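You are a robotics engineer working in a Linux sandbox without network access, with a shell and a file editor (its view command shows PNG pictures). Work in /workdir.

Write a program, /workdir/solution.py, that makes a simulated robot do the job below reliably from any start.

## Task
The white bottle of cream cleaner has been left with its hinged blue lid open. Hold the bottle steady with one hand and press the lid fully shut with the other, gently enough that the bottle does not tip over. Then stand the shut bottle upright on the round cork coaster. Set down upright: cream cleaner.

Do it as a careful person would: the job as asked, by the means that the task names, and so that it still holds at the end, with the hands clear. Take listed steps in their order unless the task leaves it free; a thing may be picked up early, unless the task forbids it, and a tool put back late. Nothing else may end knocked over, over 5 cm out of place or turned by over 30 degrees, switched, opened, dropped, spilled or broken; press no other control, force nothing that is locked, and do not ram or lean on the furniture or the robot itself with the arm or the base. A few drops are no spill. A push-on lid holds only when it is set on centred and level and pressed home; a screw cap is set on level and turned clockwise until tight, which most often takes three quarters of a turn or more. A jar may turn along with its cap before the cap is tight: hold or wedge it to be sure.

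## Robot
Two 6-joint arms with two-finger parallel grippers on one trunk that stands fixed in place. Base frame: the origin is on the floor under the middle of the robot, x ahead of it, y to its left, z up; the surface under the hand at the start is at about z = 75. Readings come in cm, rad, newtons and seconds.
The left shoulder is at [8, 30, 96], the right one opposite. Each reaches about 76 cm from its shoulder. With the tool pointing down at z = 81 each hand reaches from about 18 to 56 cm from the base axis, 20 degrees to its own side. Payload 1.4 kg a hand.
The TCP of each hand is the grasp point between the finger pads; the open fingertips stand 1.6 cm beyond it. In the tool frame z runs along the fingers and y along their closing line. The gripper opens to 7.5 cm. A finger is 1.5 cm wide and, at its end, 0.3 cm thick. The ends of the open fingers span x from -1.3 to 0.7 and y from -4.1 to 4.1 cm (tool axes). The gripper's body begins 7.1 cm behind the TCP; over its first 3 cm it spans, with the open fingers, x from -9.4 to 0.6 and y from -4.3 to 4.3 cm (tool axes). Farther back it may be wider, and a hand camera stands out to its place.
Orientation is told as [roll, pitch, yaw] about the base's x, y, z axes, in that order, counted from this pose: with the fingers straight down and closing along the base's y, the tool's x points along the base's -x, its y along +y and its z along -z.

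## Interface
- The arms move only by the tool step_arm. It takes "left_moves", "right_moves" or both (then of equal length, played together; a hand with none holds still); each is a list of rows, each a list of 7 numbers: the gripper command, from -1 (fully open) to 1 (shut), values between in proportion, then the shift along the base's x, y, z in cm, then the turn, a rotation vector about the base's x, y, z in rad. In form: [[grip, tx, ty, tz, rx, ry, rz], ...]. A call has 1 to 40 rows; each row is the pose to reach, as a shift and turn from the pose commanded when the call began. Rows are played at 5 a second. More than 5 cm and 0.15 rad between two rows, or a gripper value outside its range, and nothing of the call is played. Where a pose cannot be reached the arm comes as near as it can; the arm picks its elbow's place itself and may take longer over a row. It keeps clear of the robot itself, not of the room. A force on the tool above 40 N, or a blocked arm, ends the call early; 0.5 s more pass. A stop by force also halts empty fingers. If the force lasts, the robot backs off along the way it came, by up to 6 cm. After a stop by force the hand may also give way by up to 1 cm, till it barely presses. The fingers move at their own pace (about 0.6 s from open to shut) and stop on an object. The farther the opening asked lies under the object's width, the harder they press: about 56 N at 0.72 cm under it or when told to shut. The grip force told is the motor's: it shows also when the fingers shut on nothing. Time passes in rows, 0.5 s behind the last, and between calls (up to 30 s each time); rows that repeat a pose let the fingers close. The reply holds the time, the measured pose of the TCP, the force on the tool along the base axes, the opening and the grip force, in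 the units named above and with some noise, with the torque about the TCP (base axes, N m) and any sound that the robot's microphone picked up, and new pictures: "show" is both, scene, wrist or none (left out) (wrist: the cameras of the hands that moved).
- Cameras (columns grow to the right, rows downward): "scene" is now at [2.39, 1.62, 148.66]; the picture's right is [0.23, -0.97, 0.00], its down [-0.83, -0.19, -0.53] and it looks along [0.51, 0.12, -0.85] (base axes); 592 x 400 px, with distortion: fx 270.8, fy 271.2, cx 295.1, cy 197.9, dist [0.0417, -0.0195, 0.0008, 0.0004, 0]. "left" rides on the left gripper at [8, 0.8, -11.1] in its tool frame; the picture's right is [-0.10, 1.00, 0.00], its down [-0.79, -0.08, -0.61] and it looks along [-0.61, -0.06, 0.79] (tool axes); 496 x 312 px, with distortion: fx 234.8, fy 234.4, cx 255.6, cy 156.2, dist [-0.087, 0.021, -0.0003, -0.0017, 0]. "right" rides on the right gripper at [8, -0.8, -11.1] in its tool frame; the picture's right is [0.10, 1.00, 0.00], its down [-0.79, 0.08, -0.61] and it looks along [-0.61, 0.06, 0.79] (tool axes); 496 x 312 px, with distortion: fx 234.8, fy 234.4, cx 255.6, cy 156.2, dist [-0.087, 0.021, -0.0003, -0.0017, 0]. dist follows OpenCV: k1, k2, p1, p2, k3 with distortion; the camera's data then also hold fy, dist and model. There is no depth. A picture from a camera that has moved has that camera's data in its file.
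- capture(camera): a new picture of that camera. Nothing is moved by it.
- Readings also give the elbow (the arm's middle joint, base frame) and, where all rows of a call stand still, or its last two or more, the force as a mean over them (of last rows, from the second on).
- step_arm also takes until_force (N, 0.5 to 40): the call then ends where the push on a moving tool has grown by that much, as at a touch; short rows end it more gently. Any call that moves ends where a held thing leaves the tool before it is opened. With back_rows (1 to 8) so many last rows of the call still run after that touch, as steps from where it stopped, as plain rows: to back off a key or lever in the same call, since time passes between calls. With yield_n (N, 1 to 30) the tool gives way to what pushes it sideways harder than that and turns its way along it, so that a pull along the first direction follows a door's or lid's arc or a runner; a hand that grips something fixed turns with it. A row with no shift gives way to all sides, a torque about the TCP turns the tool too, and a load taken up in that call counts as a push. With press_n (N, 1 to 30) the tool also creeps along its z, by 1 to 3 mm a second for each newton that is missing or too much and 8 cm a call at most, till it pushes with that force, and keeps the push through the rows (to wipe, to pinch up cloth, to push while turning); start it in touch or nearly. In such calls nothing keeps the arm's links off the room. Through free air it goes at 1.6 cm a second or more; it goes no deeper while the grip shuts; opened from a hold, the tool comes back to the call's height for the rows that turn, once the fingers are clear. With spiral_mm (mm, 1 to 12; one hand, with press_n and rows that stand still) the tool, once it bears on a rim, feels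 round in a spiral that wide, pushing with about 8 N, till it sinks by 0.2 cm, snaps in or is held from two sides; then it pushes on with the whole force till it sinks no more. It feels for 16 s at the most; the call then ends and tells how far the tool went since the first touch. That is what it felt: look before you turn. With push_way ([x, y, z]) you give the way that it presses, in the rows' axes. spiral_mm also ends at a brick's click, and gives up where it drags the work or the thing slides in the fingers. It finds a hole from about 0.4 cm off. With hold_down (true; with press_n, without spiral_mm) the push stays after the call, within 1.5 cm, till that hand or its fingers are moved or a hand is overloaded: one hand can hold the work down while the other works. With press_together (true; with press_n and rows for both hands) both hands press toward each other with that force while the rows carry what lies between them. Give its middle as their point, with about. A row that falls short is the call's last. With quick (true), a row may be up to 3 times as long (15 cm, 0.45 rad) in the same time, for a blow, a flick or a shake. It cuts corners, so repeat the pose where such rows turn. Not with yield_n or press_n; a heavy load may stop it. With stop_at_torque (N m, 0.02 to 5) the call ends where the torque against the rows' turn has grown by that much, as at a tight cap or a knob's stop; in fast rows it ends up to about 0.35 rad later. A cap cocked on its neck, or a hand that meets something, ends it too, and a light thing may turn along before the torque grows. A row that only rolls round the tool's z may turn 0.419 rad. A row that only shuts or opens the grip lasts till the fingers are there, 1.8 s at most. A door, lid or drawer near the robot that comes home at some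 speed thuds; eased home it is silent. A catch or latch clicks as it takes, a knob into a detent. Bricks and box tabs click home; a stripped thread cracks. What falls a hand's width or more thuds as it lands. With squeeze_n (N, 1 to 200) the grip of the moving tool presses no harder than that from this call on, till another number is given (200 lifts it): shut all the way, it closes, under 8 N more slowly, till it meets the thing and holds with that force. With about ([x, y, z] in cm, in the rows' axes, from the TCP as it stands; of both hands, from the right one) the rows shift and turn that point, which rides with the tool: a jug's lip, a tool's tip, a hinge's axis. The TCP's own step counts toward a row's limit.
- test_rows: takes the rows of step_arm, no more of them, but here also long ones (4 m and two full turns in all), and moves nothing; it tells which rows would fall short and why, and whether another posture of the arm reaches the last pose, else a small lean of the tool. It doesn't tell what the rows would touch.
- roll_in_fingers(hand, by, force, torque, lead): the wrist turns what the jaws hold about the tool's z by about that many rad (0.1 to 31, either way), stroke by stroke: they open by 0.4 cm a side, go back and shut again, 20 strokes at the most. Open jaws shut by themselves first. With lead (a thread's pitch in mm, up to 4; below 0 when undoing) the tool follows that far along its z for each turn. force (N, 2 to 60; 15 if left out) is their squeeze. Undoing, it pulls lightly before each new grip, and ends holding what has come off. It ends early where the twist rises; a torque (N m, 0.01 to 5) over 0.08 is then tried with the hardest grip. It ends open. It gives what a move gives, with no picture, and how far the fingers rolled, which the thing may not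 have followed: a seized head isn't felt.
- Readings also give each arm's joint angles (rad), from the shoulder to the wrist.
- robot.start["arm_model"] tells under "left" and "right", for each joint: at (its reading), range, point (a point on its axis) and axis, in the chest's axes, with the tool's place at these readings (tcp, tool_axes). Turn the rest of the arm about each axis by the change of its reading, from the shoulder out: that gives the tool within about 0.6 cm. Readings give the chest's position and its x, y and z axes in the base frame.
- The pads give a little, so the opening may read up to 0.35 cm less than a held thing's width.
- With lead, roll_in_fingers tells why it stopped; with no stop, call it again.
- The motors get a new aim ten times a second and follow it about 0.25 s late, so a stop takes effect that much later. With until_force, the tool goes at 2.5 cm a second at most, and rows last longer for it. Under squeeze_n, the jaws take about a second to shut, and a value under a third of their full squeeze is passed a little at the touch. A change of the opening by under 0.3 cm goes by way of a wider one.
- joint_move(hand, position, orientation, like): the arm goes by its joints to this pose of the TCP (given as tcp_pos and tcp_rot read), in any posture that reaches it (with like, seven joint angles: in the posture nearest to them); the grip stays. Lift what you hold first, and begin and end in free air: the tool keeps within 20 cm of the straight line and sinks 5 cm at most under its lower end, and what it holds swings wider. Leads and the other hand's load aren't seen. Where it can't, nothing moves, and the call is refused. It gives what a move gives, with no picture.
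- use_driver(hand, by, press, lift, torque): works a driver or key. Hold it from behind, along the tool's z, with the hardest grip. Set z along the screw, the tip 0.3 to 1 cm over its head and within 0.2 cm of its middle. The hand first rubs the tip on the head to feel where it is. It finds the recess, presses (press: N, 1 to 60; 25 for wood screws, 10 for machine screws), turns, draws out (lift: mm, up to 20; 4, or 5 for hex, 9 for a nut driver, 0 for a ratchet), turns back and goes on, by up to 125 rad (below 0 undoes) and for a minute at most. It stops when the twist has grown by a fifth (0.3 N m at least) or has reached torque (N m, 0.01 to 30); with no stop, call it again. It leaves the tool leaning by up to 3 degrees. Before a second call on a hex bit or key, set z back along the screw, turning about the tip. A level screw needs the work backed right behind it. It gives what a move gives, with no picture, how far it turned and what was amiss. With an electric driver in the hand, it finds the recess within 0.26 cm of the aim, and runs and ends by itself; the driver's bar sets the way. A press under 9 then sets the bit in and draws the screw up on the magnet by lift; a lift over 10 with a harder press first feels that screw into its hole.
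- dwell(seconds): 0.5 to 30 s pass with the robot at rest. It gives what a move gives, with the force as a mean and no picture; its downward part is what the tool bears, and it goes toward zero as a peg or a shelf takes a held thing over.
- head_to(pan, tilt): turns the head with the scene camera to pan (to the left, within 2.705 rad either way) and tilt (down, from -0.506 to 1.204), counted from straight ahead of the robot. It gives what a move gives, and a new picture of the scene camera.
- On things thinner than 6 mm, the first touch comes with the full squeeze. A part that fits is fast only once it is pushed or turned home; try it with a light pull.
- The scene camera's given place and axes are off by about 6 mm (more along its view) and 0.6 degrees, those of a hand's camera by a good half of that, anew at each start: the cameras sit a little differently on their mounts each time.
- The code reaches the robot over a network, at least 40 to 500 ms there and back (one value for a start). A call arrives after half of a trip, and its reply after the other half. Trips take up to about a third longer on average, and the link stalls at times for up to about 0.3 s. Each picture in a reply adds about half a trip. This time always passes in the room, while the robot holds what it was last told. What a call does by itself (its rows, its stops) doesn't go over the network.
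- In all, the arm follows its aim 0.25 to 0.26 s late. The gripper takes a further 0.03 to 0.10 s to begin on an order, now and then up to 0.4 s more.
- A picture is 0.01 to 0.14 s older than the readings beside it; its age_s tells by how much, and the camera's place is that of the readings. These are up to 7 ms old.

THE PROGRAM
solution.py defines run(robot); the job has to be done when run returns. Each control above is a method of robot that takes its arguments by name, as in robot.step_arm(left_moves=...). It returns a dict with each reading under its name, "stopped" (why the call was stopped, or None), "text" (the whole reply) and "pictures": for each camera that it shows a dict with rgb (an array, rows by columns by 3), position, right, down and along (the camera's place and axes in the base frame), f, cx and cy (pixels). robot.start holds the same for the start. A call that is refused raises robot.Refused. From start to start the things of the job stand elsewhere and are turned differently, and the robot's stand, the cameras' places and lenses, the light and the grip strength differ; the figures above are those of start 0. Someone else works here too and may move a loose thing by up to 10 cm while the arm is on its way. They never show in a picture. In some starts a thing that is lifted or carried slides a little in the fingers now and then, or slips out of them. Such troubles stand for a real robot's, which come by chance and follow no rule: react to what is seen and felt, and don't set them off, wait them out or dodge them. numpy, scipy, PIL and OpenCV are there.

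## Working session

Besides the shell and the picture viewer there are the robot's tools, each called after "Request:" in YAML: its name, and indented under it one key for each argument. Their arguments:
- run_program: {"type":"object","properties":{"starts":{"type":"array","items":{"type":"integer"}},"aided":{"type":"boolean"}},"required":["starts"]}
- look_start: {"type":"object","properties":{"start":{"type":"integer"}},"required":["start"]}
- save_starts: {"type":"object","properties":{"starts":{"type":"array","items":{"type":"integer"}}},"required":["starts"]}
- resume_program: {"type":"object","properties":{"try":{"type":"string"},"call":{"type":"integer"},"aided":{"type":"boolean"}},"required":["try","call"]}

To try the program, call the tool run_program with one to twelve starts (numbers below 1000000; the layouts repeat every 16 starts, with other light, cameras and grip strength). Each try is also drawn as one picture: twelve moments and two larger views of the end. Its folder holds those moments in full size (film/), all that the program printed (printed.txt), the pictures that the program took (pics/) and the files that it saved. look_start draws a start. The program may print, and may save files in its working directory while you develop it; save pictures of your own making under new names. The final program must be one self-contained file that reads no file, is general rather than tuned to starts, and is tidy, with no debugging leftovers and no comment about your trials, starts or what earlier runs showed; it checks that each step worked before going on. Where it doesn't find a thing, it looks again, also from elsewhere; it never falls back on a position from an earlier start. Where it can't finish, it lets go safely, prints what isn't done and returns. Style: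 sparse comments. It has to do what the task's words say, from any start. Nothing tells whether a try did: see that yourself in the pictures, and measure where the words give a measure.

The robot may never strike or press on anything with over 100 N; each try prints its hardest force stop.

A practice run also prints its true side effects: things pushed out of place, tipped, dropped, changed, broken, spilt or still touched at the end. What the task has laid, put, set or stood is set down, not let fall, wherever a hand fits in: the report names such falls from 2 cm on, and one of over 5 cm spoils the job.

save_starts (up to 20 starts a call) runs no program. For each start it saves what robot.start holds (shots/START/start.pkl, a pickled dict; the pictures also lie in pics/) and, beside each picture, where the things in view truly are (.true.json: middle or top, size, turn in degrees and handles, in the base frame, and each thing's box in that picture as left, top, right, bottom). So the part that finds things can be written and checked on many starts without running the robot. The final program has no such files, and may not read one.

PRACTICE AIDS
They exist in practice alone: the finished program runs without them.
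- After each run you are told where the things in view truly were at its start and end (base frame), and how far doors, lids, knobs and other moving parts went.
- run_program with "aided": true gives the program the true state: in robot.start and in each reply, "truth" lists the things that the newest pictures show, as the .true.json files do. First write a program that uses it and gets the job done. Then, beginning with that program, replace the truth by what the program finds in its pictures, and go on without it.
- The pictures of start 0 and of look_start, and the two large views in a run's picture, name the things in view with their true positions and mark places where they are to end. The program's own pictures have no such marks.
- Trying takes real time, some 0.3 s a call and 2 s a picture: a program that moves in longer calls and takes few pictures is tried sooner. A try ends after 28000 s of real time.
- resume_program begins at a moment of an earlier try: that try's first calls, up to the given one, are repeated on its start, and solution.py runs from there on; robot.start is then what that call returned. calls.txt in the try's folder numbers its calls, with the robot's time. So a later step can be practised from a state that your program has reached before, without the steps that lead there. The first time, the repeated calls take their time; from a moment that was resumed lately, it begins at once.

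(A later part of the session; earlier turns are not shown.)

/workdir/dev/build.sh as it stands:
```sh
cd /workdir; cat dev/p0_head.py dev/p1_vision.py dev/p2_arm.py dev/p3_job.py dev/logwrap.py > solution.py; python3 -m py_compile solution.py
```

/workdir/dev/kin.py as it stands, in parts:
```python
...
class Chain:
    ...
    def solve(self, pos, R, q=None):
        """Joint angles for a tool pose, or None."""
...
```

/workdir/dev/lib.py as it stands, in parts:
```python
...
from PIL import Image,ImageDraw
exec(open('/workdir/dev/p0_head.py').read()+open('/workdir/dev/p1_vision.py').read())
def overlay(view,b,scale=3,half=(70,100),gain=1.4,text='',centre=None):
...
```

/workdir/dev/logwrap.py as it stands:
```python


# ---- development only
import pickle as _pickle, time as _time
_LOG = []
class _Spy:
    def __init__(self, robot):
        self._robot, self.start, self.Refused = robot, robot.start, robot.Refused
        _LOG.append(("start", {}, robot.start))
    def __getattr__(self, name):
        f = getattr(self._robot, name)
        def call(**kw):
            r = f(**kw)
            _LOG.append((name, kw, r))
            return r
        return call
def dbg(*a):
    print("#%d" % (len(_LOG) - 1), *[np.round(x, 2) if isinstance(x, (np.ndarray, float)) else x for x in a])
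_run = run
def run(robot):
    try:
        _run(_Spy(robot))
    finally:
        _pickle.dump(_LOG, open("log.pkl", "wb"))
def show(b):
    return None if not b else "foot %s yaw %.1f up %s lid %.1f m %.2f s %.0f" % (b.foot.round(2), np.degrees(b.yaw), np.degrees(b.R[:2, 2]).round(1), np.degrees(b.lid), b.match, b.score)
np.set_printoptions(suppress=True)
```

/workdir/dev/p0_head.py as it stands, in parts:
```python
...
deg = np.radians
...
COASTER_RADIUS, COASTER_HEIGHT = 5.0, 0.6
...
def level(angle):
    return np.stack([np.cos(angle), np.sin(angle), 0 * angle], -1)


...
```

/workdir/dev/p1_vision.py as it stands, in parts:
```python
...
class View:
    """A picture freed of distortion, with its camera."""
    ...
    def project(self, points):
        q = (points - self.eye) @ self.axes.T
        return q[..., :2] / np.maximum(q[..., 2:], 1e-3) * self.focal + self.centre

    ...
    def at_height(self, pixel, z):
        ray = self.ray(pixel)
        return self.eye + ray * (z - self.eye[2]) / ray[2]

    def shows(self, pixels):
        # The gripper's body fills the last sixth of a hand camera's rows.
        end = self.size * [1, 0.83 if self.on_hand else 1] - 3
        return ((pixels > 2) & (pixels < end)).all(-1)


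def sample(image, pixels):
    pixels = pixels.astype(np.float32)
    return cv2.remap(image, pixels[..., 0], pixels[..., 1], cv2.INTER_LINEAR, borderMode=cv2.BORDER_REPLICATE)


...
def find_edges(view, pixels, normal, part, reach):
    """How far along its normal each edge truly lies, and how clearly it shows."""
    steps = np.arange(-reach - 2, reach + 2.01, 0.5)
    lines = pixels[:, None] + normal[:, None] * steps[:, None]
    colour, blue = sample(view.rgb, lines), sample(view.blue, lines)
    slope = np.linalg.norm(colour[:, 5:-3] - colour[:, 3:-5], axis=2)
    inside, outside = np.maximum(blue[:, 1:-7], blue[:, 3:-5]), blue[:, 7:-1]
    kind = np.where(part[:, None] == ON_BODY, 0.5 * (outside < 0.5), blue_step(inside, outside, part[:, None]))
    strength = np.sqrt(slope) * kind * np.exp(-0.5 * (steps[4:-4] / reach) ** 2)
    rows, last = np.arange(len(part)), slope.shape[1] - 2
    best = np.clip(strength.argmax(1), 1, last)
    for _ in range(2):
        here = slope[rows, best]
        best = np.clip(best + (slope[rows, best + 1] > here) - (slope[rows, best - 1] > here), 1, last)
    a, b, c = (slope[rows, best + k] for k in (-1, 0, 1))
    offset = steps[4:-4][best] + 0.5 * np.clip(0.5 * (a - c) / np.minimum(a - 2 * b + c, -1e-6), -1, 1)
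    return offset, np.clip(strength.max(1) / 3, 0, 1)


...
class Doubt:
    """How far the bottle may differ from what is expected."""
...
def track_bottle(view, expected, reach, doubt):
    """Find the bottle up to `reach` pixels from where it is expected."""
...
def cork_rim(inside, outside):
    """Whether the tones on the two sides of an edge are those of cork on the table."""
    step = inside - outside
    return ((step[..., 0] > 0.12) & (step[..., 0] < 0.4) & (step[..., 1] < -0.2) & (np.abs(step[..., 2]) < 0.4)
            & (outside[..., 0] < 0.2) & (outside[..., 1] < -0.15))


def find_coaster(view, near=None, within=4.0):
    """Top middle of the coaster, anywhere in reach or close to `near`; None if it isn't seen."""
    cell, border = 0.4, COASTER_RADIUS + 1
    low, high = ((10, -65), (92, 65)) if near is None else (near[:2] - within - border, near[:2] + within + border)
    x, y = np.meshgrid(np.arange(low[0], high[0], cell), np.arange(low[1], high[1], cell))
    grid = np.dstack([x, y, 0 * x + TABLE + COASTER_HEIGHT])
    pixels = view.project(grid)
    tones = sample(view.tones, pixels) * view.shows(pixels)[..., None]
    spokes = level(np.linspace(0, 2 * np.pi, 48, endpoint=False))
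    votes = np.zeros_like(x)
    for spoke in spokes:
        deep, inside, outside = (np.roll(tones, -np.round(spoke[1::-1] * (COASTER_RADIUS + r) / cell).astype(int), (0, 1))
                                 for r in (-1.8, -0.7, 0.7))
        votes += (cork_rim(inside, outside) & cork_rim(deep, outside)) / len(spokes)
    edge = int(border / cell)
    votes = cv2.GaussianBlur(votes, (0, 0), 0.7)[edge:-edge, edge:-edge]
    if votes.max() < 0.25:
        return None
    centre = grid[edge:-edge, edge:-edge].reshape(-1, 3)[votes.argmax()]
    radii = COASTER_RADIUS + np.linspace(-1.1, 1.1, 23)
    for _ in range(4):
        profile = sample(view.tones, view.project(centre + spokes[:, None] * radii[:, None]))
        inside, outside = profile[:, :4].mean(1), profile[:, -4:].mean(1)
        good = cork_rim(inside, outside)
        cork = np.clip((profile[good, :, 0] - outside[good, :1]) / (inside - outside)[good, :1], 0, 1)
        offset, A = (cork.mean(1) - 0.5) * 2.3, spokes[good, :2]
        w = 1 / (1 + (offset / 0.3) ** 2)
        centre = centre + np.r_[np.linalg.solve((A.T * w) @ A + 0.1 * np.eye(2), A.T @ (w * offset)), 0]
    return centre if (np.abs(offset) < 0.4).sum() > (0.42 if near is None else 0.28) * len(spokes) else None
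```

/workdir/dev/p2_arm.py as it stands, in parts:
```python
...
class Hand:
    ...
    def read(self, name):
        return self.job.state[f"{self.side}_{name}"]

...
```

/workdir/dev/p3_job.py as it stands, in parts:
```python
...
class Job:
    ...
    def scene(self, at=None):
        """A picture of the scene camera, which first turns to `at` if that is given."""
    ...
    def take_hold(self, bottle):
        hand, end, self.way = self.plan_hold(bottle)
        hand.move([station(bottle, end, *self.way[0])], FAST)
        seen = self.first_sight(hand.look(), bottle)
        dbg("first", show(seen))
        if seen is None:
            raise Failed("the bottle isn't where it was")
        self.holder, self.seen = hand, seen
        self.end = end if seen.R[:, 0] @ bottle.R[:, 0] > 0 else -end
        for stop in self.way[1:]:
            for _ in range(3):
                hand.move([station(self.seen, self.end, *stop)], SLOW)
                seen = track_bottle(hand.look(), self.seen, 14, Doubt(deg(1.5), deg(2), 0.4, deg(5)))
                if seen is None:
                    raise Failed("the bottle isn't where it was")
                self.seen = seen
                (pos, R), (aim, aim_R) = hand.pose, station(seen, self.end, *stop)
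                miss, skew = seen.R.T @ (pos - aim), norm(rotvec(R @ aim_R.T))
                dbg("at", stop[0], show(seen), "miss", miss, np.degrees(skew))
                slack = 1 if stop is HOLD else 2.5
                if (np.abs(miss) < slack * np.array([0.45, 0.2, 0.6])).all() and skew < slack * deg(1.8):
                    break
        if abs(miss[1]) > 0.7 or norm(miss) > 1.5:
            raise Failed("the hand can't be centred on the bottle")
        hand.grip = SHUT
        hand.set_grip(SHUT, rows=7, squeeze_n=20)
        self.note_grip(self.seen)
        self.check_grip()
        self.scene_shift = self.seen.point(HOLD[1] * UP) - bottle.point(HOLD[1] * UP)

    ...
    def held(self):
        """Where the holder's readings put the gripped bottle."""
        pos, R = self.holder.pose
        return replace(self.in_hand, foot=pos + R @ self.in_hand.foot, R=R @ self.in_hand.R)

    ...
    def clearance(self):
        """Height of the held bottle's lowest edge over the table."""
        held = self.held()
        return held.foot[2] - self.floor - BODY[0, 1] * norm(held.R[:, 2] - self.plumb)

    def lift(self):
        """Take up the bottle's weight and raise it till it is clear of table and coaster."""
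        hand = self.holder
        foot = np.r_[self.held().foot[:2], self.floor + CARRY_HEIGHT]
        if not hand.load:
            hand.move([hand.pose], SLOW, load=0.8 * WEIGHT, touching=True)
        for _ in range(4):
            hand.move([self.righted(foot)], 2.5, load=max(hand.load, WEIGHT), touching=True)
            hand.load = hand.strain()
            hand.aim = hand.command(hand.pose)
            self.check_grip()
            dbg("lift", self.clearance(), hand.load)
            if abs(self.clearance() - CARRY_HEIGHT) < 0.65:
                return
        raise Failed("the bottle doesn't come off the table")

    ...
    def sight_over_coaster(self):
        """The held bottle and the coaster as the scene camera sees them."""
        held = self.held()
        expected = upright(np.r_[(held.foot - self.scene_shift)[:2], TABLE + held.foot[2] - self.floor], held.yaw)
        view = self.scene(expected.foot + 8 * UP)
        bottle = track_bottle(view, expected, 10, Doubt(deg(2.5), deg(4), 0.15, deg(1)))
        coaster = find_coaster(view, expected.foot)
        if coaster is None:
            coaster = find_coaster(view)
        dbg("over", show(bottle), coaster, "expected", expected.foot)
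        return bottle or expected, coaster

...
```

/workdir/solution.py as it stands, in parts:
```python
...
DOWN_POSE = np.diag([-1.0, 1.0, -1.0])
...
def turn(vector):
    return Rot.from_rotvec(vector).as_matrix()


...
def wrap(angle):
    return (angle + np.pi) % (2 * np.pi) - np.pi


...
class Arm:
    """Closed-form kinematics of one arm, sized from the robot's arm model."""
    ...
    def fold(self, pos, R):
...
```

View /workdir/pics/s.png

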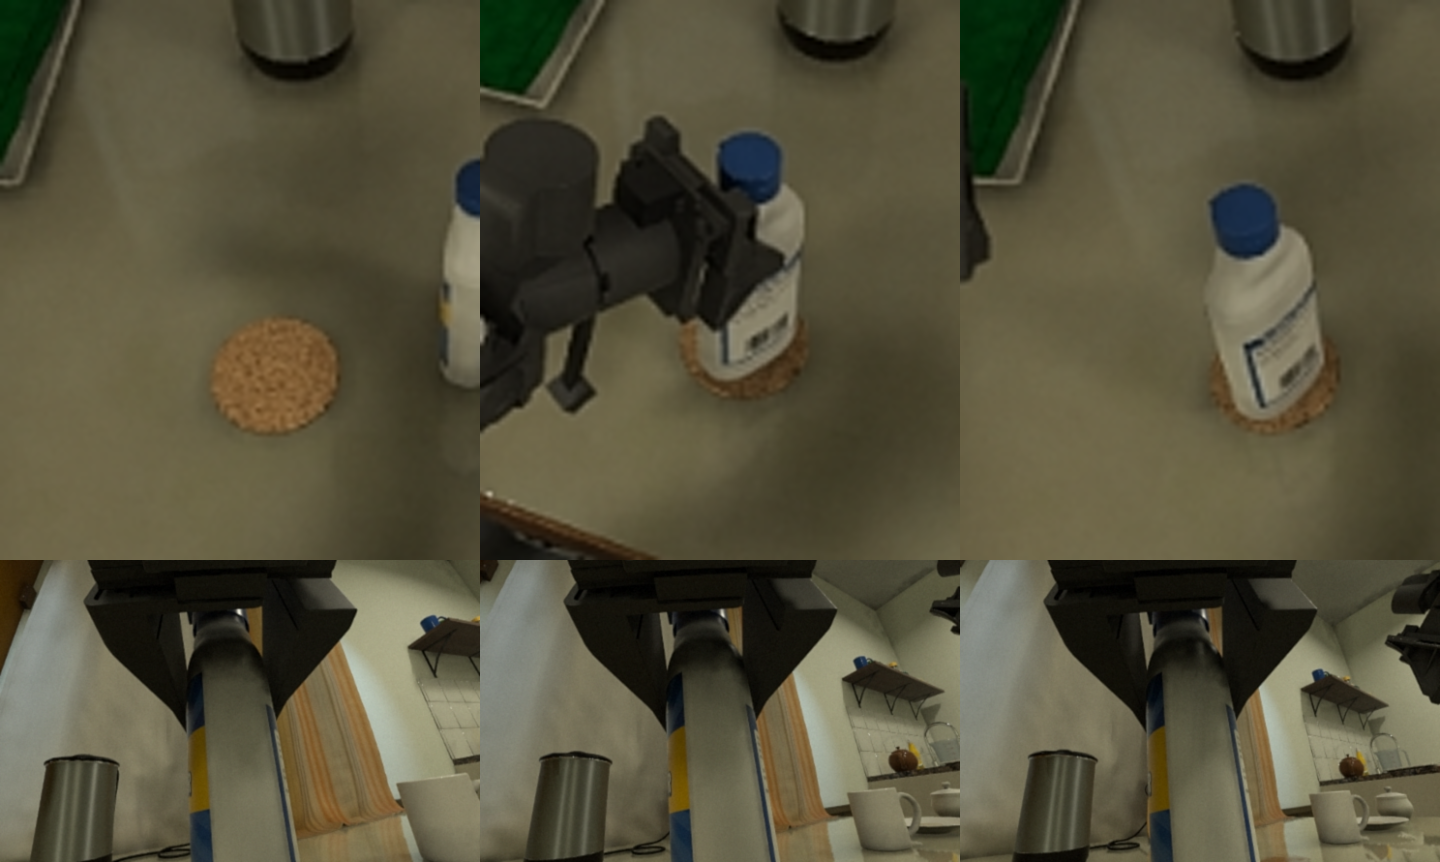

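```bash
cd /workdir; python3 - <<'E'
exec(open('dev/lib.py').read())
np.set_printoptions(precision=2,suppress=True,linewidth=200)
L=pickle.load(open('runs/006_start0/log.pkl','rb'))
for i in (3,43,50):
    v=View(L[i][2]['pictures']['scene'],False)
    c=np.array([41.25,15.18,75.6]) if i!=43 else np.array([41.35,14.95,75.6])
    sp=level(np.linspace(0,2*np.pi,16,endpoint=False))
    print(i)
    for k,s in enumerate(sp):
        t=sample(v.tones,v.project(c+s*np.array([[3.2],[3.8],[4.4],[5.0],[5.7],[6.3]]))[None])[0]
        print('%3d'%(k*22.5),'red',t[:,0],'blue',t[:,1],'g',t[:,2])
E
```

```text
3
  0 red [0.28 0.31 0.27 0.2  0.08 0.06] blue [-0.76 -0.88 -0.76 -0.65 -0.41 -0.39] g [4.62 4.47 4.53 4.41 4.4  4.41]
 22 red [0.28 0.28 0.28 0.19 0.08 0.06] blue [-0.78 -0.79 -0.81 -0.63 -0.42 -0.4 ] g [4.62 4.61 4.54 4.51 4.54 4.55]
 45 red [0.29 0.31 0.26 0.19 0.07 0.05] blue [-0.82 -0.88 -0.72 -0.6  -0.4  -0.38] g [4.6  4.54 4.65 4.56 4.59 4.63]
 67 red [0.32 0.3  0.29 0.18 0.07 0.06] blue [-0.89 -0.79 -0.79 -0.58 -0.38 -0.36] g [4.52 4.62 4.56 4.55 4.61 4.65]
 90 red [0.31 0.3  0.26 0.17 0.06 0.06] blue [-0.87 -0.85 -0.73 -0.58 -0.38 -0.37] g [4.57 4.61 4.68 4.54 4.61 4.66]
112 red [0.3  0.29 0.26 0.17 0.06 0.07] blue [-0.83 -0.81 -0.72 -0.58 -0.37 -0.36] g [4.6  4.61 4.67 4.53 4.57 4.62]
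135 red [0.3  0.3  0.29 0.17 0.06 0.06] blue [-0.81 -0.82 -0.82 -0.57 -0.37 -0.36] g [4.6  4.59 4.54 4.52 4.54 4.6 ]
157 red [0.3  0.31 0.29 0.19 0.07 0.07] blue [-0.8  -0.87 -0.79 -0.62 -0.4  -0.38] g [4.64 4.55 4.56 4.5  4.56 4.61]
180 red [0.31 0.3  0.28 0.19 0.07 0.06] blue [-0.86 -0.82 -0.77 -0.65 -0.41 -0.4 ] g [4.6  4.64 4.63 4.43 4.57 4.63]
202 red [0.3  0.28 0.26 0.19 0.07 0.06] blue [-0.84 -0.77 -0.71 -0.66 -0.39 -0.4 ] g [4.62 4.69 4.71 4.46 4.56 4.59]
225 red [0.3  0.31 0.27 0.18 0.07 0.06] blue [-0.82 -0.85 -0.72 -0.64 -0.39 -0.39] g [4.57 4.53 4.61 4.39 4.5  4.53]
247 red [0.3  0.28 0.29 0.2  0.08 0.06] blue [-0.82 -0.75 -0.79 -0.66 -0.41 -0.38] g [4.55 4.64 4.49 4.26 4.34 4.4 ]
270 red [0.32 0.3  0.25 0.19 0.07 0.06] blue [-0.88 -0.81 -0.7  -0.7  -0.41 -0.41] g [4.5  4.55 4.56 4.16 4.32 4.37]
292 red [0.31 0.32 0.27 0.19 0.07 0.06] blue [-0.82 -0.86 -0.74 -0.7  -0.43 -0.4 ] g [4.54 4.46 4.52 4.19 4.28 4.32]
315 red [0.31 0.32 0.28 0.19 0.08 0.07] blue [-0.88 -0.88 -0.81 -0.61 -0.42 -0.4 ] g [4.48 4.45 4.47 4.35 4.29 4.3 ]
337 red [0.3  0.29 0.27 0.18 0.07 0.07] blue [-0.83 -0.8  -0.75 -0.58 -0.39 -0.38] g [4.53 4.57 4.56 4.42 4.37 4.38]
43
  0 red [0.05 0.05 0.04 0.04 0.01 0.02] blue [-0.24 -0.23 -0.21 -0.17 -0.12 -0.15] g [4.82 4.82 4.75 4.62 4.51 3.95]
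 22 red [0.05 0.06 0.05 0.06 0.05 0.06] blue [-0.27 -0.36 -0.25 -0.21 -0.22 -0.22] g [4.13 3.41 3.46 3.49 3.53 3.54]
 45 red [0.03 0.03 0.06 0.04 0.07 0.06] blue [-0.21 -0.23 -0.28 -0.25 -0.31 -0.34] g [3.63 3.49 3.3  3.29 3.2  3.08]
 67 red [0.07 0.06 0.06 0.06 0.05 0.04] blue [-0.29 -0.32 -0.31 -0.25 -0.29 -0.24] g [3.29 3.25 3.22 3.66 3.71 3.55]
 90 red [0.06 0.15 0.19 0.21 0.06 0.06] blue [-0.27 -0.46 -0.53 -0.79 -0.29 -0.41] g [4.62 4.53 4.46 3.66 4.42 4.16]
112 red [0.08 0.25 0.25 0.14 0.06 0.06] blue [-0.35 -0.73 -0.7  -0.53 -0.38 -0.38] g [4.71 4.4  4.47 4.43 4.53 4.58]
135 red [0.07 0.18 0.26 0.14 0.05 0.06] blue [-0.33 -0.55 -0.79 -0.53 -0.37 -0.37] g [4.65 4.53 4.32 4.43 4.57 4.64]
157 red [0.06 0.14 0.27 0.16 0.08 0.07] blue [-0.28 -0.44 -0.8  -0.56 -0.41 -0.41] g [4.71 4.5  4.15 4.3  4.42 4.47]
180 red [0.07 0.21 0.29 0.17 0.07 0.06] blue [-0.29 -0.65 -0.82 -0.57 -0.42 -0.4 ] g [4.78 4.23 4.11 4.32 4.37 4.47]
202 red [0.23 0.28 0.25 0.18 0.07 0.06] blue [-0.7  -0.77 -0.72 -0.64 -0.39 -0.39] g [4.14 4.16 4.18 4.09 4.33 4.38]
225 red [0.28 0.3  0.27 0.19 0.07 0.06] blue [-0.78 -0.8  -0.77 -0.64 -0.39 -0.38] g [4.05 4.08 4.15 4.13 4.29 4.35]
247 red [0.29 0.26 0.3  0.19 0.08 0.06] blue [-0.88 -0.72 -0.84 -0.64 -0.42 -0.4 ] g [3.91 4.19 4.04 4.03 4.18 4.25]
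270 red [0.19 0.3  0.27 0.19 0.08 0.07] blue [-0.58 -0.82 -0.77 -0.63 -0.44 -0.42] g [4.19 4.04 4.15 4.15 4.16 4.22]
292 red [0.06 0.16 0.28 0.18 0.08 0.08] blue [-0.23 -0.48 -0.8  -0.61 -0.42 -0.43] g [4.8  4.44 4.09 4.19 4.21 4.24]
315 red [0.06 0.05 0.07 0.13 0.07 0.06] blue [-0.3  -0.28 -0.28 -0.5  -0.41 -0.38] g [4.34 4.51 4.71 4.25 4.33 4.38]
337 red [0.04 0.04 0.04 0.04 0.04 0.04] blue [-0.23 -0.23 -0.23 -0.24 -0.23 -0.25] g [4.92 4.92 4.92 4.91 4.91 4.75]
50
  0 red [0.04 0.03 0.02 0.03 0.04 0.04] blue [-0.22 -0.17 -0.16 -0.18 -0.2  -0.24] g [4.72 4.64 4.57 4.55 4.84 4.84]
 22 red [-0.01  0.02  0.04  0.04  0.04  0.04] blue [-0.09 -0.16 -0.24 -0.24 -0.23 -0.22] g [4.54 4.76 4.87 4.88 4.93 4.99]
 45 red [-0.09  0.01  0.04  0.04  0.03  0.04] blue [ 0.08 -0.16 -0.25 -0.26 -0.25 -0.25] g [3.88 4.82 4.86 4.86 4.89 4.88]
 67 red [0.03 0.04 0.04 0.05 0.07 0.06] blue [-0.21 -0.26 -0.27 -0.3  -0.37 -0.36] g [4.95 4.92 4.91 4.83 4.56 4.57]
 90 red [0.04 0.09 0.24 0.15 0.07 0.06] blue [-0.26 -0.36 -0.72 -0.55 -0.39 -0.37] g [4.93 4.81 4.34 4.38 4.5  4.55]
112 red [0.06 0.25 0.25 0.16 0.07 0.06] blue [-0.3  -0.79 -0.71 -0.56 -0.39 -0.38] g [4.92 4.29 4.41 4.36 4.45 4.52]
135 red [0.06 0.16 0.3  0.14 0.06 0.05] blue [-0.29 -0.49 -0.92 -0.51 -0.37 -0.36] g [4.89 4.6  4.15 4.48 4.53 4.59]
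157 red [0.04 0.09 0.23 0.16 0.07 0.06] blue [-0.24 -0.33 -0.72 -0.55 -0.4  -0.39] g [4.86 4.79 4.31 4.42 4.54 4.6 ]
180 red [0.05 0.12 0.24 0.17 0.06 0.05] blue [-0.22 -0.39 -0.7  -0.59 -0.4  -0.39] g [4.79 4.7  4.44 4.44 4.58 4.62]
202 red [0.13 0.25 0.27 0.18 0.07 0.06] blue [-0.4  -0.68 -0.75 -0.59 -0.39 -0.39] g [4.65 4.42 4.39 4.39 4.55 4.58]
225 red [0.24 0.3  0.26 0.18 0.07 0.06] blue [-0.67 -0.82 -0.73 -0.58 -0.38 -0.36] g [4.28 4.25 4.38 4.34 4.48 4.55]
247 red [0.24 0.26 0.28 0.18 0.08 0.07] blue [-0.7  -0.74 -0.78 -0.6  -0.42 -0.39] g [4.27 4.39 4.33 4.34 4.34 4.39]
270 red [0.15 0.27 0.25 0.17 0.07 0.06] blue [-0.45 -0.77 -0.72 -0.64 -0.41 -0.41] g [4.51 4.22 4.26 4.11 4.31 4.36]
292 red [0.06 0.15 0.27 0.16 0.07 0.07] blue [-0.24 -0.44 -0.78 -0.58 -0.41 -0.42] g [4.66 4.56 4.15 4.17 4.29 4.3 ]
315 red [0.07 0.06 0.11 0.14 0.07 0.06] blue [-0.31 -0.28 -0.38 -0.53 -0.4  -0.39] g [4.56 4.72 4.54 4.2  4.31 4.36]
337 red [0.05 0.05 0.05 0.05 0.04 0.05] blue [-0.26 -0.25 -0.25 -0.25 -0.23 -0.29] g [4.86 4.87 4.9  4.88 4.87 4.65]
```

```bash
cd /workdir; cat > dev/t_fr2.py <<'E'
import sys,pickle; sys.path.insert(0,'.')
from solution import *
np.set_printoptions(precision=3,suppress=True,linewidth=190)
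for d in sys.argv[1:]:
  L=pickle.load(open(d+'/log.pkl','rb'));st=L[0][2]
  for side in ('left','right'):
    a=Arm(st,side);Q=lambda p:a.fold(*p).angles
    meas=lambda r:(np.array(r[side+'_tcp_pos']),Rot.from_euler('xyz',r[side+'_tcp_rot']).as_matrix()@DOWN_POSE)
    aim=(np.array([40.,30*(1 if side=='left' else -1),89.]),DOWN_POSE); last=meas(st)
    for i,(n,kw,r) in enumerate(L[:50]):
        if n=='step_arm' and side+'_moves' in kw:
            rows=np.array(kw[side+'_moves']);P=[aim]+[(aim[0]+x[1:4],turn(x[4:])@aim[1]) for x in rows];aim=P[-1]
            print(side[0],'%3d'%i,'cmd-meas',wrap(Q(aim)-Q(meas(r))),'last dq',wrap(Q(P[-1])-Q(P[max(0,len(P)-3)])),'moved',wrap(Q(meas(r))-Q(last)));last=meas(r)
E
python3 dev/t_fr2.py runs/006_start0 | cut -c1-190
```

```text
l   1 cmd-meas [ 0.017  0.004 -0.021  0.012 -0.022  0.001] last dq [ 0.035 -0.126  0.123 -0.12  -0.035  0.015] moved [ 0.136 -0.888  0.604 -0.488 -0.096  0.092]
l   4 cmd-meas [ 0.014 -0.008 -0.017  0.004 -0.017  0.   ] last dq [-0.079  0.098 -0.036 -0.065  0.06  -0.025] moved [-1.226  0.321  0.173 -0.586  0.848 -0.625]
l   6 cmd-meas [ 0.013 -0.009 -0.018  0.02  -0.019 -0.003] last dq [ 0.026  0.052 -0.012 -0.09  -0.023  0.03 ] moved [ 0.184  0.265  0.056 -0.607 -0.136  0.244]
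l   8 cmd-meas [ 0.012 -0.004 -0.008  0.009 -0.021  0.001] last dq [ 0.018  0.054 -0.04  -0.034 -0.015  0.015] moved [ 0.127  0.333 -0.214 -0.264 -0.097  0.104]
l  10 cmd-meas [ 0.012 -0.03   0.001  0.013 -0.017  0.004] last dq [-0.003 -0.017  0.03  -0.017  0.003  0.01 ] moved [-0.004  0.001  0.051 -0.028 -0.001  0.011]
l  12 cmd-meas [ 0.007 -0.03  -0.014  0.029 -0.006 -0.009] last dq [-0.011 -0.01  -0.036  0.028  0.035 -0.013] moved [-0.006 -0.01  -0.021  0.013  0.024 -0.   ]
l  14 cmd-meas [ 0.011 -0.029 -0.01   0.026 -0.015 -0.008] last dq [0. 0. 0. 0. 0. 0.] moved [-0.004 -0.002 -0.004  0.003  0.009 -0.001]
l  31 cmd-meas [ 0.011 -0.028 -0.009  0.021 -0.015 -0.007] last dq [0. 0. 0. 0. 0. 0.] moved [-0.    -0.001 -0.001  0.005 -0.    -0.001]
l  32 cmd-meas [ 0.008 -0.054 -0.036 -0.064 -0.001 -0.012] last dq [-0.    -0.008 -0.006 -0.027  0.003 -0.001] moved [-0.002 -0.003 -0.    -0.002  0.005  0.002]
l  33 cmd-meas [ 0.009 -0.074 -0.048 -0.099  0.003 -0.009] last dq [ 0.    -0.019 -0.007  0.018  0.    -0.001] moved [-0.001 -0.051 -0.012  0.094  0.002 -0.004]
l  35 cmd-meas [ 0.012 -0.071 -0.049 -0.116 -0.003 -0.009] last dq [ 0.004 -0.009 -0.003 -0.012 -0.004  0.001] moved [ 0.003 -0.016 -0.004 -0.002  0.     0.001]
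l  37 cmd-meas [ 0.014 -0.072 -0.036 -0.121 -0.009 -0.012] last dq [ 0.043 -0.038  0.061 -0.031 -0.077  0.02 ] moved [ 0.136 -0.137  0.234 -0.122 -0.251  0.079]
l  39 cmd-meas [ 0.014 -0.064 -0.041 -0.118 -0.02  -0.008] last dq [ 0.057 -0.034  0.045 -0.014 -0.09   0.019] moved [ 0.178 -0.131  0.18  -0.075 -0.282  0.061]
l  41 cmd-meas [ 0.015 -0.063 -0.044 -0.099 -0.033 -0.   ] last dq [ 0.073 -0.022  0.026  0.018 -0.106  0.03 ] moved [ 0.233 -0.09   0.117 -0.009 -0.335  0.085]
l  44 cmd-meas [ 0.013 -0.037 -0.035 -0.128 -0.032 -0.009] last dq [ 0.001  0.036  0.015 -0.058 -0.    -0.002] moved [ 0.003  0.081  0.032 -0.127 -0.002  0.004]
l  45 cmd-meas [ 0.008 -0.026 -0.012  0.074 -0.013 -0.009] last dq [-0.001  0.009  0.005  0.012  0.001 -0.   ] moved [-0.     0.063  0.015 -0.111 -0.008 -0.006]
l  46 cmd-meas [ 0.009 -0.024 -0.012  0.073 -0.016 -0.01 ] last dq [0. 0. 0. 0. 0. 0.] moved [-0.002 -0.003 -0.     0.002  0.003  0.001]
l  48 cmd-meas [ 0.007  0.023 -0.042  0.021 -0.008 -0.   ] last dq [ 0.041 -0.043 -0.036  0.116 -0.029  0.037] moved [ 0.314 -1.199 -0.023  1.556 -0.248  0.273]
l  49 cmd-meas [ 0.009  0.025 -0.042  0.029 -0.005 -0.006] last dq [ 0.011  0.106 -0.111  0.056  0.081 -0.049] moved [ 0.074  0.582 -0.582  0.263  0.467 -0.232]
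r   2 cmd-meas [-0.012  0.006 -0.03   0.023  0.004  0.001] last dq [-0.036 -0.126  0.124 -0.12   0.034 -0.015] moved [-0.143 -0.894  0.61  -0.491  0.094 -0.095]
r  16 cmd-meas [-0.     0.029 -0.06   0.042  0.003 -0.   ] last dq [ 0.028  0.123 -0.195  0.137  0.025 -0.099] moved [ 0.485  0.942 -1.154  0.688  0.578 -1.014]
r  19 cmd-meas [-0.006 -0.018 -0.016  0.011 -0.01   0.006] last dq [-0.001 -0.017  0.083 -0.065  0.    -0.002] moved [ 0.078  0.077 -0.037 -0.065 -0.018  0.085]
r  21 cmd-meas [-0.001  0.03  -0.066  0.044 -0.013  0.005] last dq [ 0.011  0.023 -0.03   0.    -0.004  0.012] moved [ 0.092  0.109 -0.172 -0.055 -0.039  0.115]
r  23 cmd-meas [-0.001  0.028 -0.05   0.045 -0.011  0.006] last dq [ 0.002  0.004  0.01  -0.001 -0.001  0.   ] moved [ 0.004  0.01   0.025 -0.005 -0.003 -0.001]
r  24 cmd-meas [-0.002  0.019 -0.033  0.028 -0.009  0.005] last dq [ 0.    -0.005  0.026 -0.02   0.     0.   ] moved [ 0.001  0.003  0.008 -0.003 -0.002  0.001]
r  25 cmd-meas [-0.001  0.023 -0.026  0.024 -0.011  0.005] last dq [ 0.    -0.005  0.024 -0.02   0.     0.   ] moved [-0.001 -0.009  0.018 -0.016  0.002 -0.   ]
r  26 cmd-meas [-0.001  0.025 -0.018  0.019 -0.012  0.002] last dq [ 0.    -0.004  0.023 -0.019  0.     0.   ] moved [ 0.    -0.006  0.014 -0.014  0.001  0.004]
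r  27 cmd-meas [-0.009  0.001 -0.046  0.045  0.004 -0.005] last dq [-0.026 -0.014  0.015  0.019  0.008 -0.032] moved [-0.155 -0.08   0.009  0.199  0.05  -0.182]
r  29 cmd-meas [-0.008  0.004 -0.024  0.019 -0.006  0.008] last dq [-0.047 -0.033  0.026 -0.003 -0.042  0.047] moved [-0.504 -1.051  1.281 -0.719 -0.576  0.986]
```

```bash
cd /workdir; python3 - <<'E'
s=open('dev/p1_vision.py').read()
a=s.index("    votes = np.zeros_like(x)")
s=s[:a]+'''    votes = np.zeros_like(x)
    # Under the bottle, no more than a narrow ring of cork shows.
    radii = COASTER_RADIUS + np.array([0.7, -0.7, -1.8] if near is None else [0.7, -0.55])
    for spoke in spokes:
        outside, *insides = (np.roll(tones, -np.round(spoke[1::-1] * r / cell).astype(int), (0, 1)) for r in radii)
        votes += np.all([cork_rim(inside, outside) for inside in insides], 0) / len(spokes)
    edge = int(border / cell)
    votes = cv2.GaussianBlur(votes, (0, 0), 0.7)[edge:-edge, edge:-edge]
    if votes.max() < 0.2:
        return None
    centre = grid[edge:-edge, edge:-edge].reshape(-1, 3)[votes.argmax()]
    radii = COASTER_RADIUS + np.linspace(-0.8, 0.8, 17)
    for _ in range(6):
        profile = sample(view.tones, view.project(centre + spokes[:, None] * radii[:, None]))
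        inside, outside = profile[:, :4].mean(1), profile[:, -4:].mean(1)
        good = cork_rim(inside, outside)
        cork = np.clip((profile[good, :, 0] - outside[good, :1]) / (inside - outside)[good, :1], 0, 1)
        offset, A = (cork.mean(1) - 0.5) * 1.7, spokes[good, :2]
        w = 1 / (1 + (offset / 0.3) ** 2)
        centre = centre + np.r_[np.linalg.solve((A.T * w) @ A + 0.1 * np.eye(2), A.T @ (w * offset)), 0]
    share = (np.abs(offset) < 0.3).sum() / len(spokes)
    DBG.append(share)
    return centre if share > (0.42 if near is None else 0.28) else None

DBG = []
'''
open('dev/p1_vision.py','w').write(s)
E
cat > dev/t_coast.py <<'E'
exec(open('dev/lib.py').read())
np.set_printoptions(precision=2,suppress=True,linewidth=200)
L=pickle.load(open('runs/006_start0/log.pkl','rb'))
for i in (3,43,50,51,52):
    v=View(L[i][2]['pictures']['scene'],False)
    print(i,find_coaster(v,np.array([41,15,75.]),4),DBG[-1:]);DBG.clear()
L=pickle.load(open('runs/005_start0/log.pkl','rb'))
for i in (36,44,61,69,70,71):
    v=View(L[i][2]['pictures']['scene'],False)
    print(i,find_coaster(v,np.array([41,18,75.]),10),DBG[-1:],[t['centre'] for t in L[i][2]['truth'] if t['name'] in('coaster','cream cleaner') and 'centre' in t]);DBG.clear()
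for d in sorted(glob.glob('shots/*'),key=lambda s:int(s.split('/')[1])):
    st=pickle.load(open(d+'/start.pkl','rb'));v=View(st['pictures']['scene'],False)
    T=json.load(open(glob.glob(d+'/pics/*scene.true.json')[0]))['things']
    c=np.array([t['top'] for t in T if t['name']=='coaster' and 'top' in t][0])
    f=find_coaster(v);sh=DBG[-1:];DBG.clear()
    worst=(0,)
    for x in range(25,90,12):
        for y in range(-48,50,12):
            p=np.array([x,y,75.])
            if np.abs(p-c)[:2].max()<13: continue
            find_coaster(v,p,6.5)
            if DBG and DBG[-1]>worst[0]: worst=(round(DBG[-1],2),x,y)
            DBG.clear()
    print(d,None if f is None else f-c,np.round(sh,2),'false',worst)
E
python3 dev/t_coast.py
```

```text
3 [41.26 15.16 75.6 ] [np.float64(1.0)]
43 [41.4  14.92 75.6 ] [np.float64(0.5833333333333334)]
50 [41.21 15.16 75.6 ] [np.float64(0.6041666666666666)]
51 [41.45 14.87 75.6 ] [np.float64(0.6041666666666666)]
52 [41.17 15.84 75.6 ] [np.float64(0.5833333333333334)]
36 None [np.float64(0.2708333333333333)] [[41.0, 16.2, 85.5], [43.9, 21.5, 75.3]]
44 [42.37 20.8  75.6 ] [np.float64(0.5208333333333334)] [[40.3, 15.4, 85.3], [44.0, 21.8, 75.3]]
61 None [] [[41.6, 21.2, 85.5], [46.8, 25.1, 75.3]]
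69 [45.68 24.71 75.6 ] [np.float64(0.2916666666666667)] [[41.6, 20.8, 85.3], [47.4, 25.7, 75.3]]
70 [45.84 24.36 75.6 ] [np.float64(0.375)] [[41.6, 20.8, 85.3], [47.4, 25.7, 75.3]]
71 None [] [[41.6, 20.8, 85.3], [47.4, 25.7, 75.3]]
shots/0 [-1.6  -1.08  0.  ] [1.] false (np.float64(0.21), 85, -12)
shots/1 [ 0.79 -0.83  0.  ] [1.] false (np.float64(0.27), 85, -12)
shots/2 [-0.61 -1.09  0.  ] [0.96] false (np.float64(0.23), 85, -12)
shots/3 [0.63 0.32 0.  ] [1.] false (np.float64(0.25), 49, 48)
shots/4 [-1.29  0.42  0.  ] [1.] false (np.float64(0.19), 85, 0)
shots/5 [-1.27  0.04  0.  ] [1.] false (np.float64(0.19), 37, 48)
shots/6 [0.42 0.56 0.  ] [1.] false (0,)
shots/7 [ 0.17 -0.2   0.  ] [1.] false (0,)
shots/8 [-1.39 -0.62  0.  ] [1.] false (np.float64(0.21), 49, 48)
shots/9 [-0.93  0.06  0.  ] [1.] false (np.float64(0.23), 49, 48)
shots/10 [ 1.27 -0.78  0.  ] [1.] false (0,)
shots/11 [-0.64  0.6   0.  ] [1.] false (0,)
shots/12 [ 0.27 -0.81  0.  ] [0.98] false (0,)
shots/13 [ 0.95 -0.6   0.  ] [0.98] false (0,)
shots/14 [-0.54 -0.93  0.  ] [1.] false (0,)
shots/15 [ 0.6  -0.18  0.  ] [1.] false (np.float64(0.23), 25, 24)
shots/16 [0.7  0.93 0.  ] [1.] false (np.float64(0.21), 85, -12)
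shots/17 [ 0.28 -1.69  0.  ] [1.] false (np.float64(0.27), 61, 48)
shots/18 [ 0.6  -0.62  0.  ] [0.94] false (0,)
shots/19 [-1.36 -0.27  0.  ] [1.] false (np.float64(0.12), 61, 48)
shots/20 [0.85 0.49 0.  ] [1.] false (np.float64(0.19), 85, -12)
shots/21 [0.57 0.3  0.  ] [1.] false (np.float64(0.21), 25, 24)
shots/22 [-0.39  0.29  0.  ] [1.] false (0,)
shots/23 [0.14 0.95 0.  ] [1.] false (0,)
shots/24 [ 0.27 -0.85  0.  ] [1.] false (np.float64(0.17), 25, 24)
shots/25 [ 0.93 -0.62  0.  ] [1.] false (np.float64(0.29), 25, 24)
shots/26 [-0.51  0.49  0.  ] [1.] false (0,)
shots/27 [ 0.07 -1.35  0.  ] [1.] false (0,)
shots/28 [-0.47  0.02  0.  ] [1.] false (0,)
shots/29 [0.23 0.93 0.  ] [0.98] false (0,)
shots/30 [-1.12 -0.25  0.  ] [1.] false (0,)
shots/31 [ 0.26 -0.23  0.  ] [1.] false (0,)
shots/44 [-1.25  0.74  0.  ] [1.] false (0,)
shots/60 [-0.27  0.29  0.  ] [0.96] false (np.float64(0.23), 61, 24)
shots/76 [-1.24 -0.68  0.  ] [1.] false (0,)
shots/92 [0.31 1.14 0.  ] [0.9] false (0,)
```

```bash
cd /workdir; python3 - <<'E'
s=open('dev/p1_vision.py').read()
s=s.replace("""    share = (np.abs(offset) < 0.3).sum() / len(spokes)
    DBG.append(share)
    return centre if share > (0.42 if near is None else 0.28) else None

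DBG = []
""","""    return centre if (np.abs(offset) < 0.3).sum() > (0.42 if near is None else 0.32) * len(spokes) else None

""")
open('dev/p1_vision.py','w').write(s)
s=open('dev/p3_job.py').read()
s=s.replace("np.array([0.45, 0.2, 0.6])","np.array([0.6, 0.25, 0.9])")
s=s.replace("""        bottle = track_bottle(view, expected, 10, Doubt(deg(2.5), deg(4), 0.15, deg(1)))
""","""        bottle = track_bottle(view, expected, 10, Doubt(deg(2.5), deg(4), 1.5, deg(1))) or expected
        bottle.foot = view.at_height(view.project(bottle.foot), expected.foot[2])
""").replace("return bottle or expected, coaster","return bottle, coaster")
s=s.replace("TABLE + held.foot[2] - self.floor], held.yaw)","TABLE + self.clearance() - 0.2], held.yaw)")
s=s.replace("for _ in range(2):\n        try","for _ in range(4):\n        try")
open('dev/p3_job.py','w').write(s)
s=open('dev/logwrap.py').read()
s=s.replace('''    print("#%d" % (len(_LOG) - 1), *[np.round(x, 2) if isinstance(x, (np.ndarray, float)) else x for x in a])''','''    with open("dbg.txt", "a") as f:
        print("#%d" % (len(_LOG) - 1), *[np.round(x, 2) if isinstance(x, (np.ndarray, float)) else x for x in a], file=f)''')
s+='''_print = print
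def print(*a, **k):
    _print(*a, **k)
    if "file" not in k:
        dbg(*a)
'''
open('dev/logwrap.py','w').write(s)
E
sh dev/build.sh
```

```text
(no output)
```

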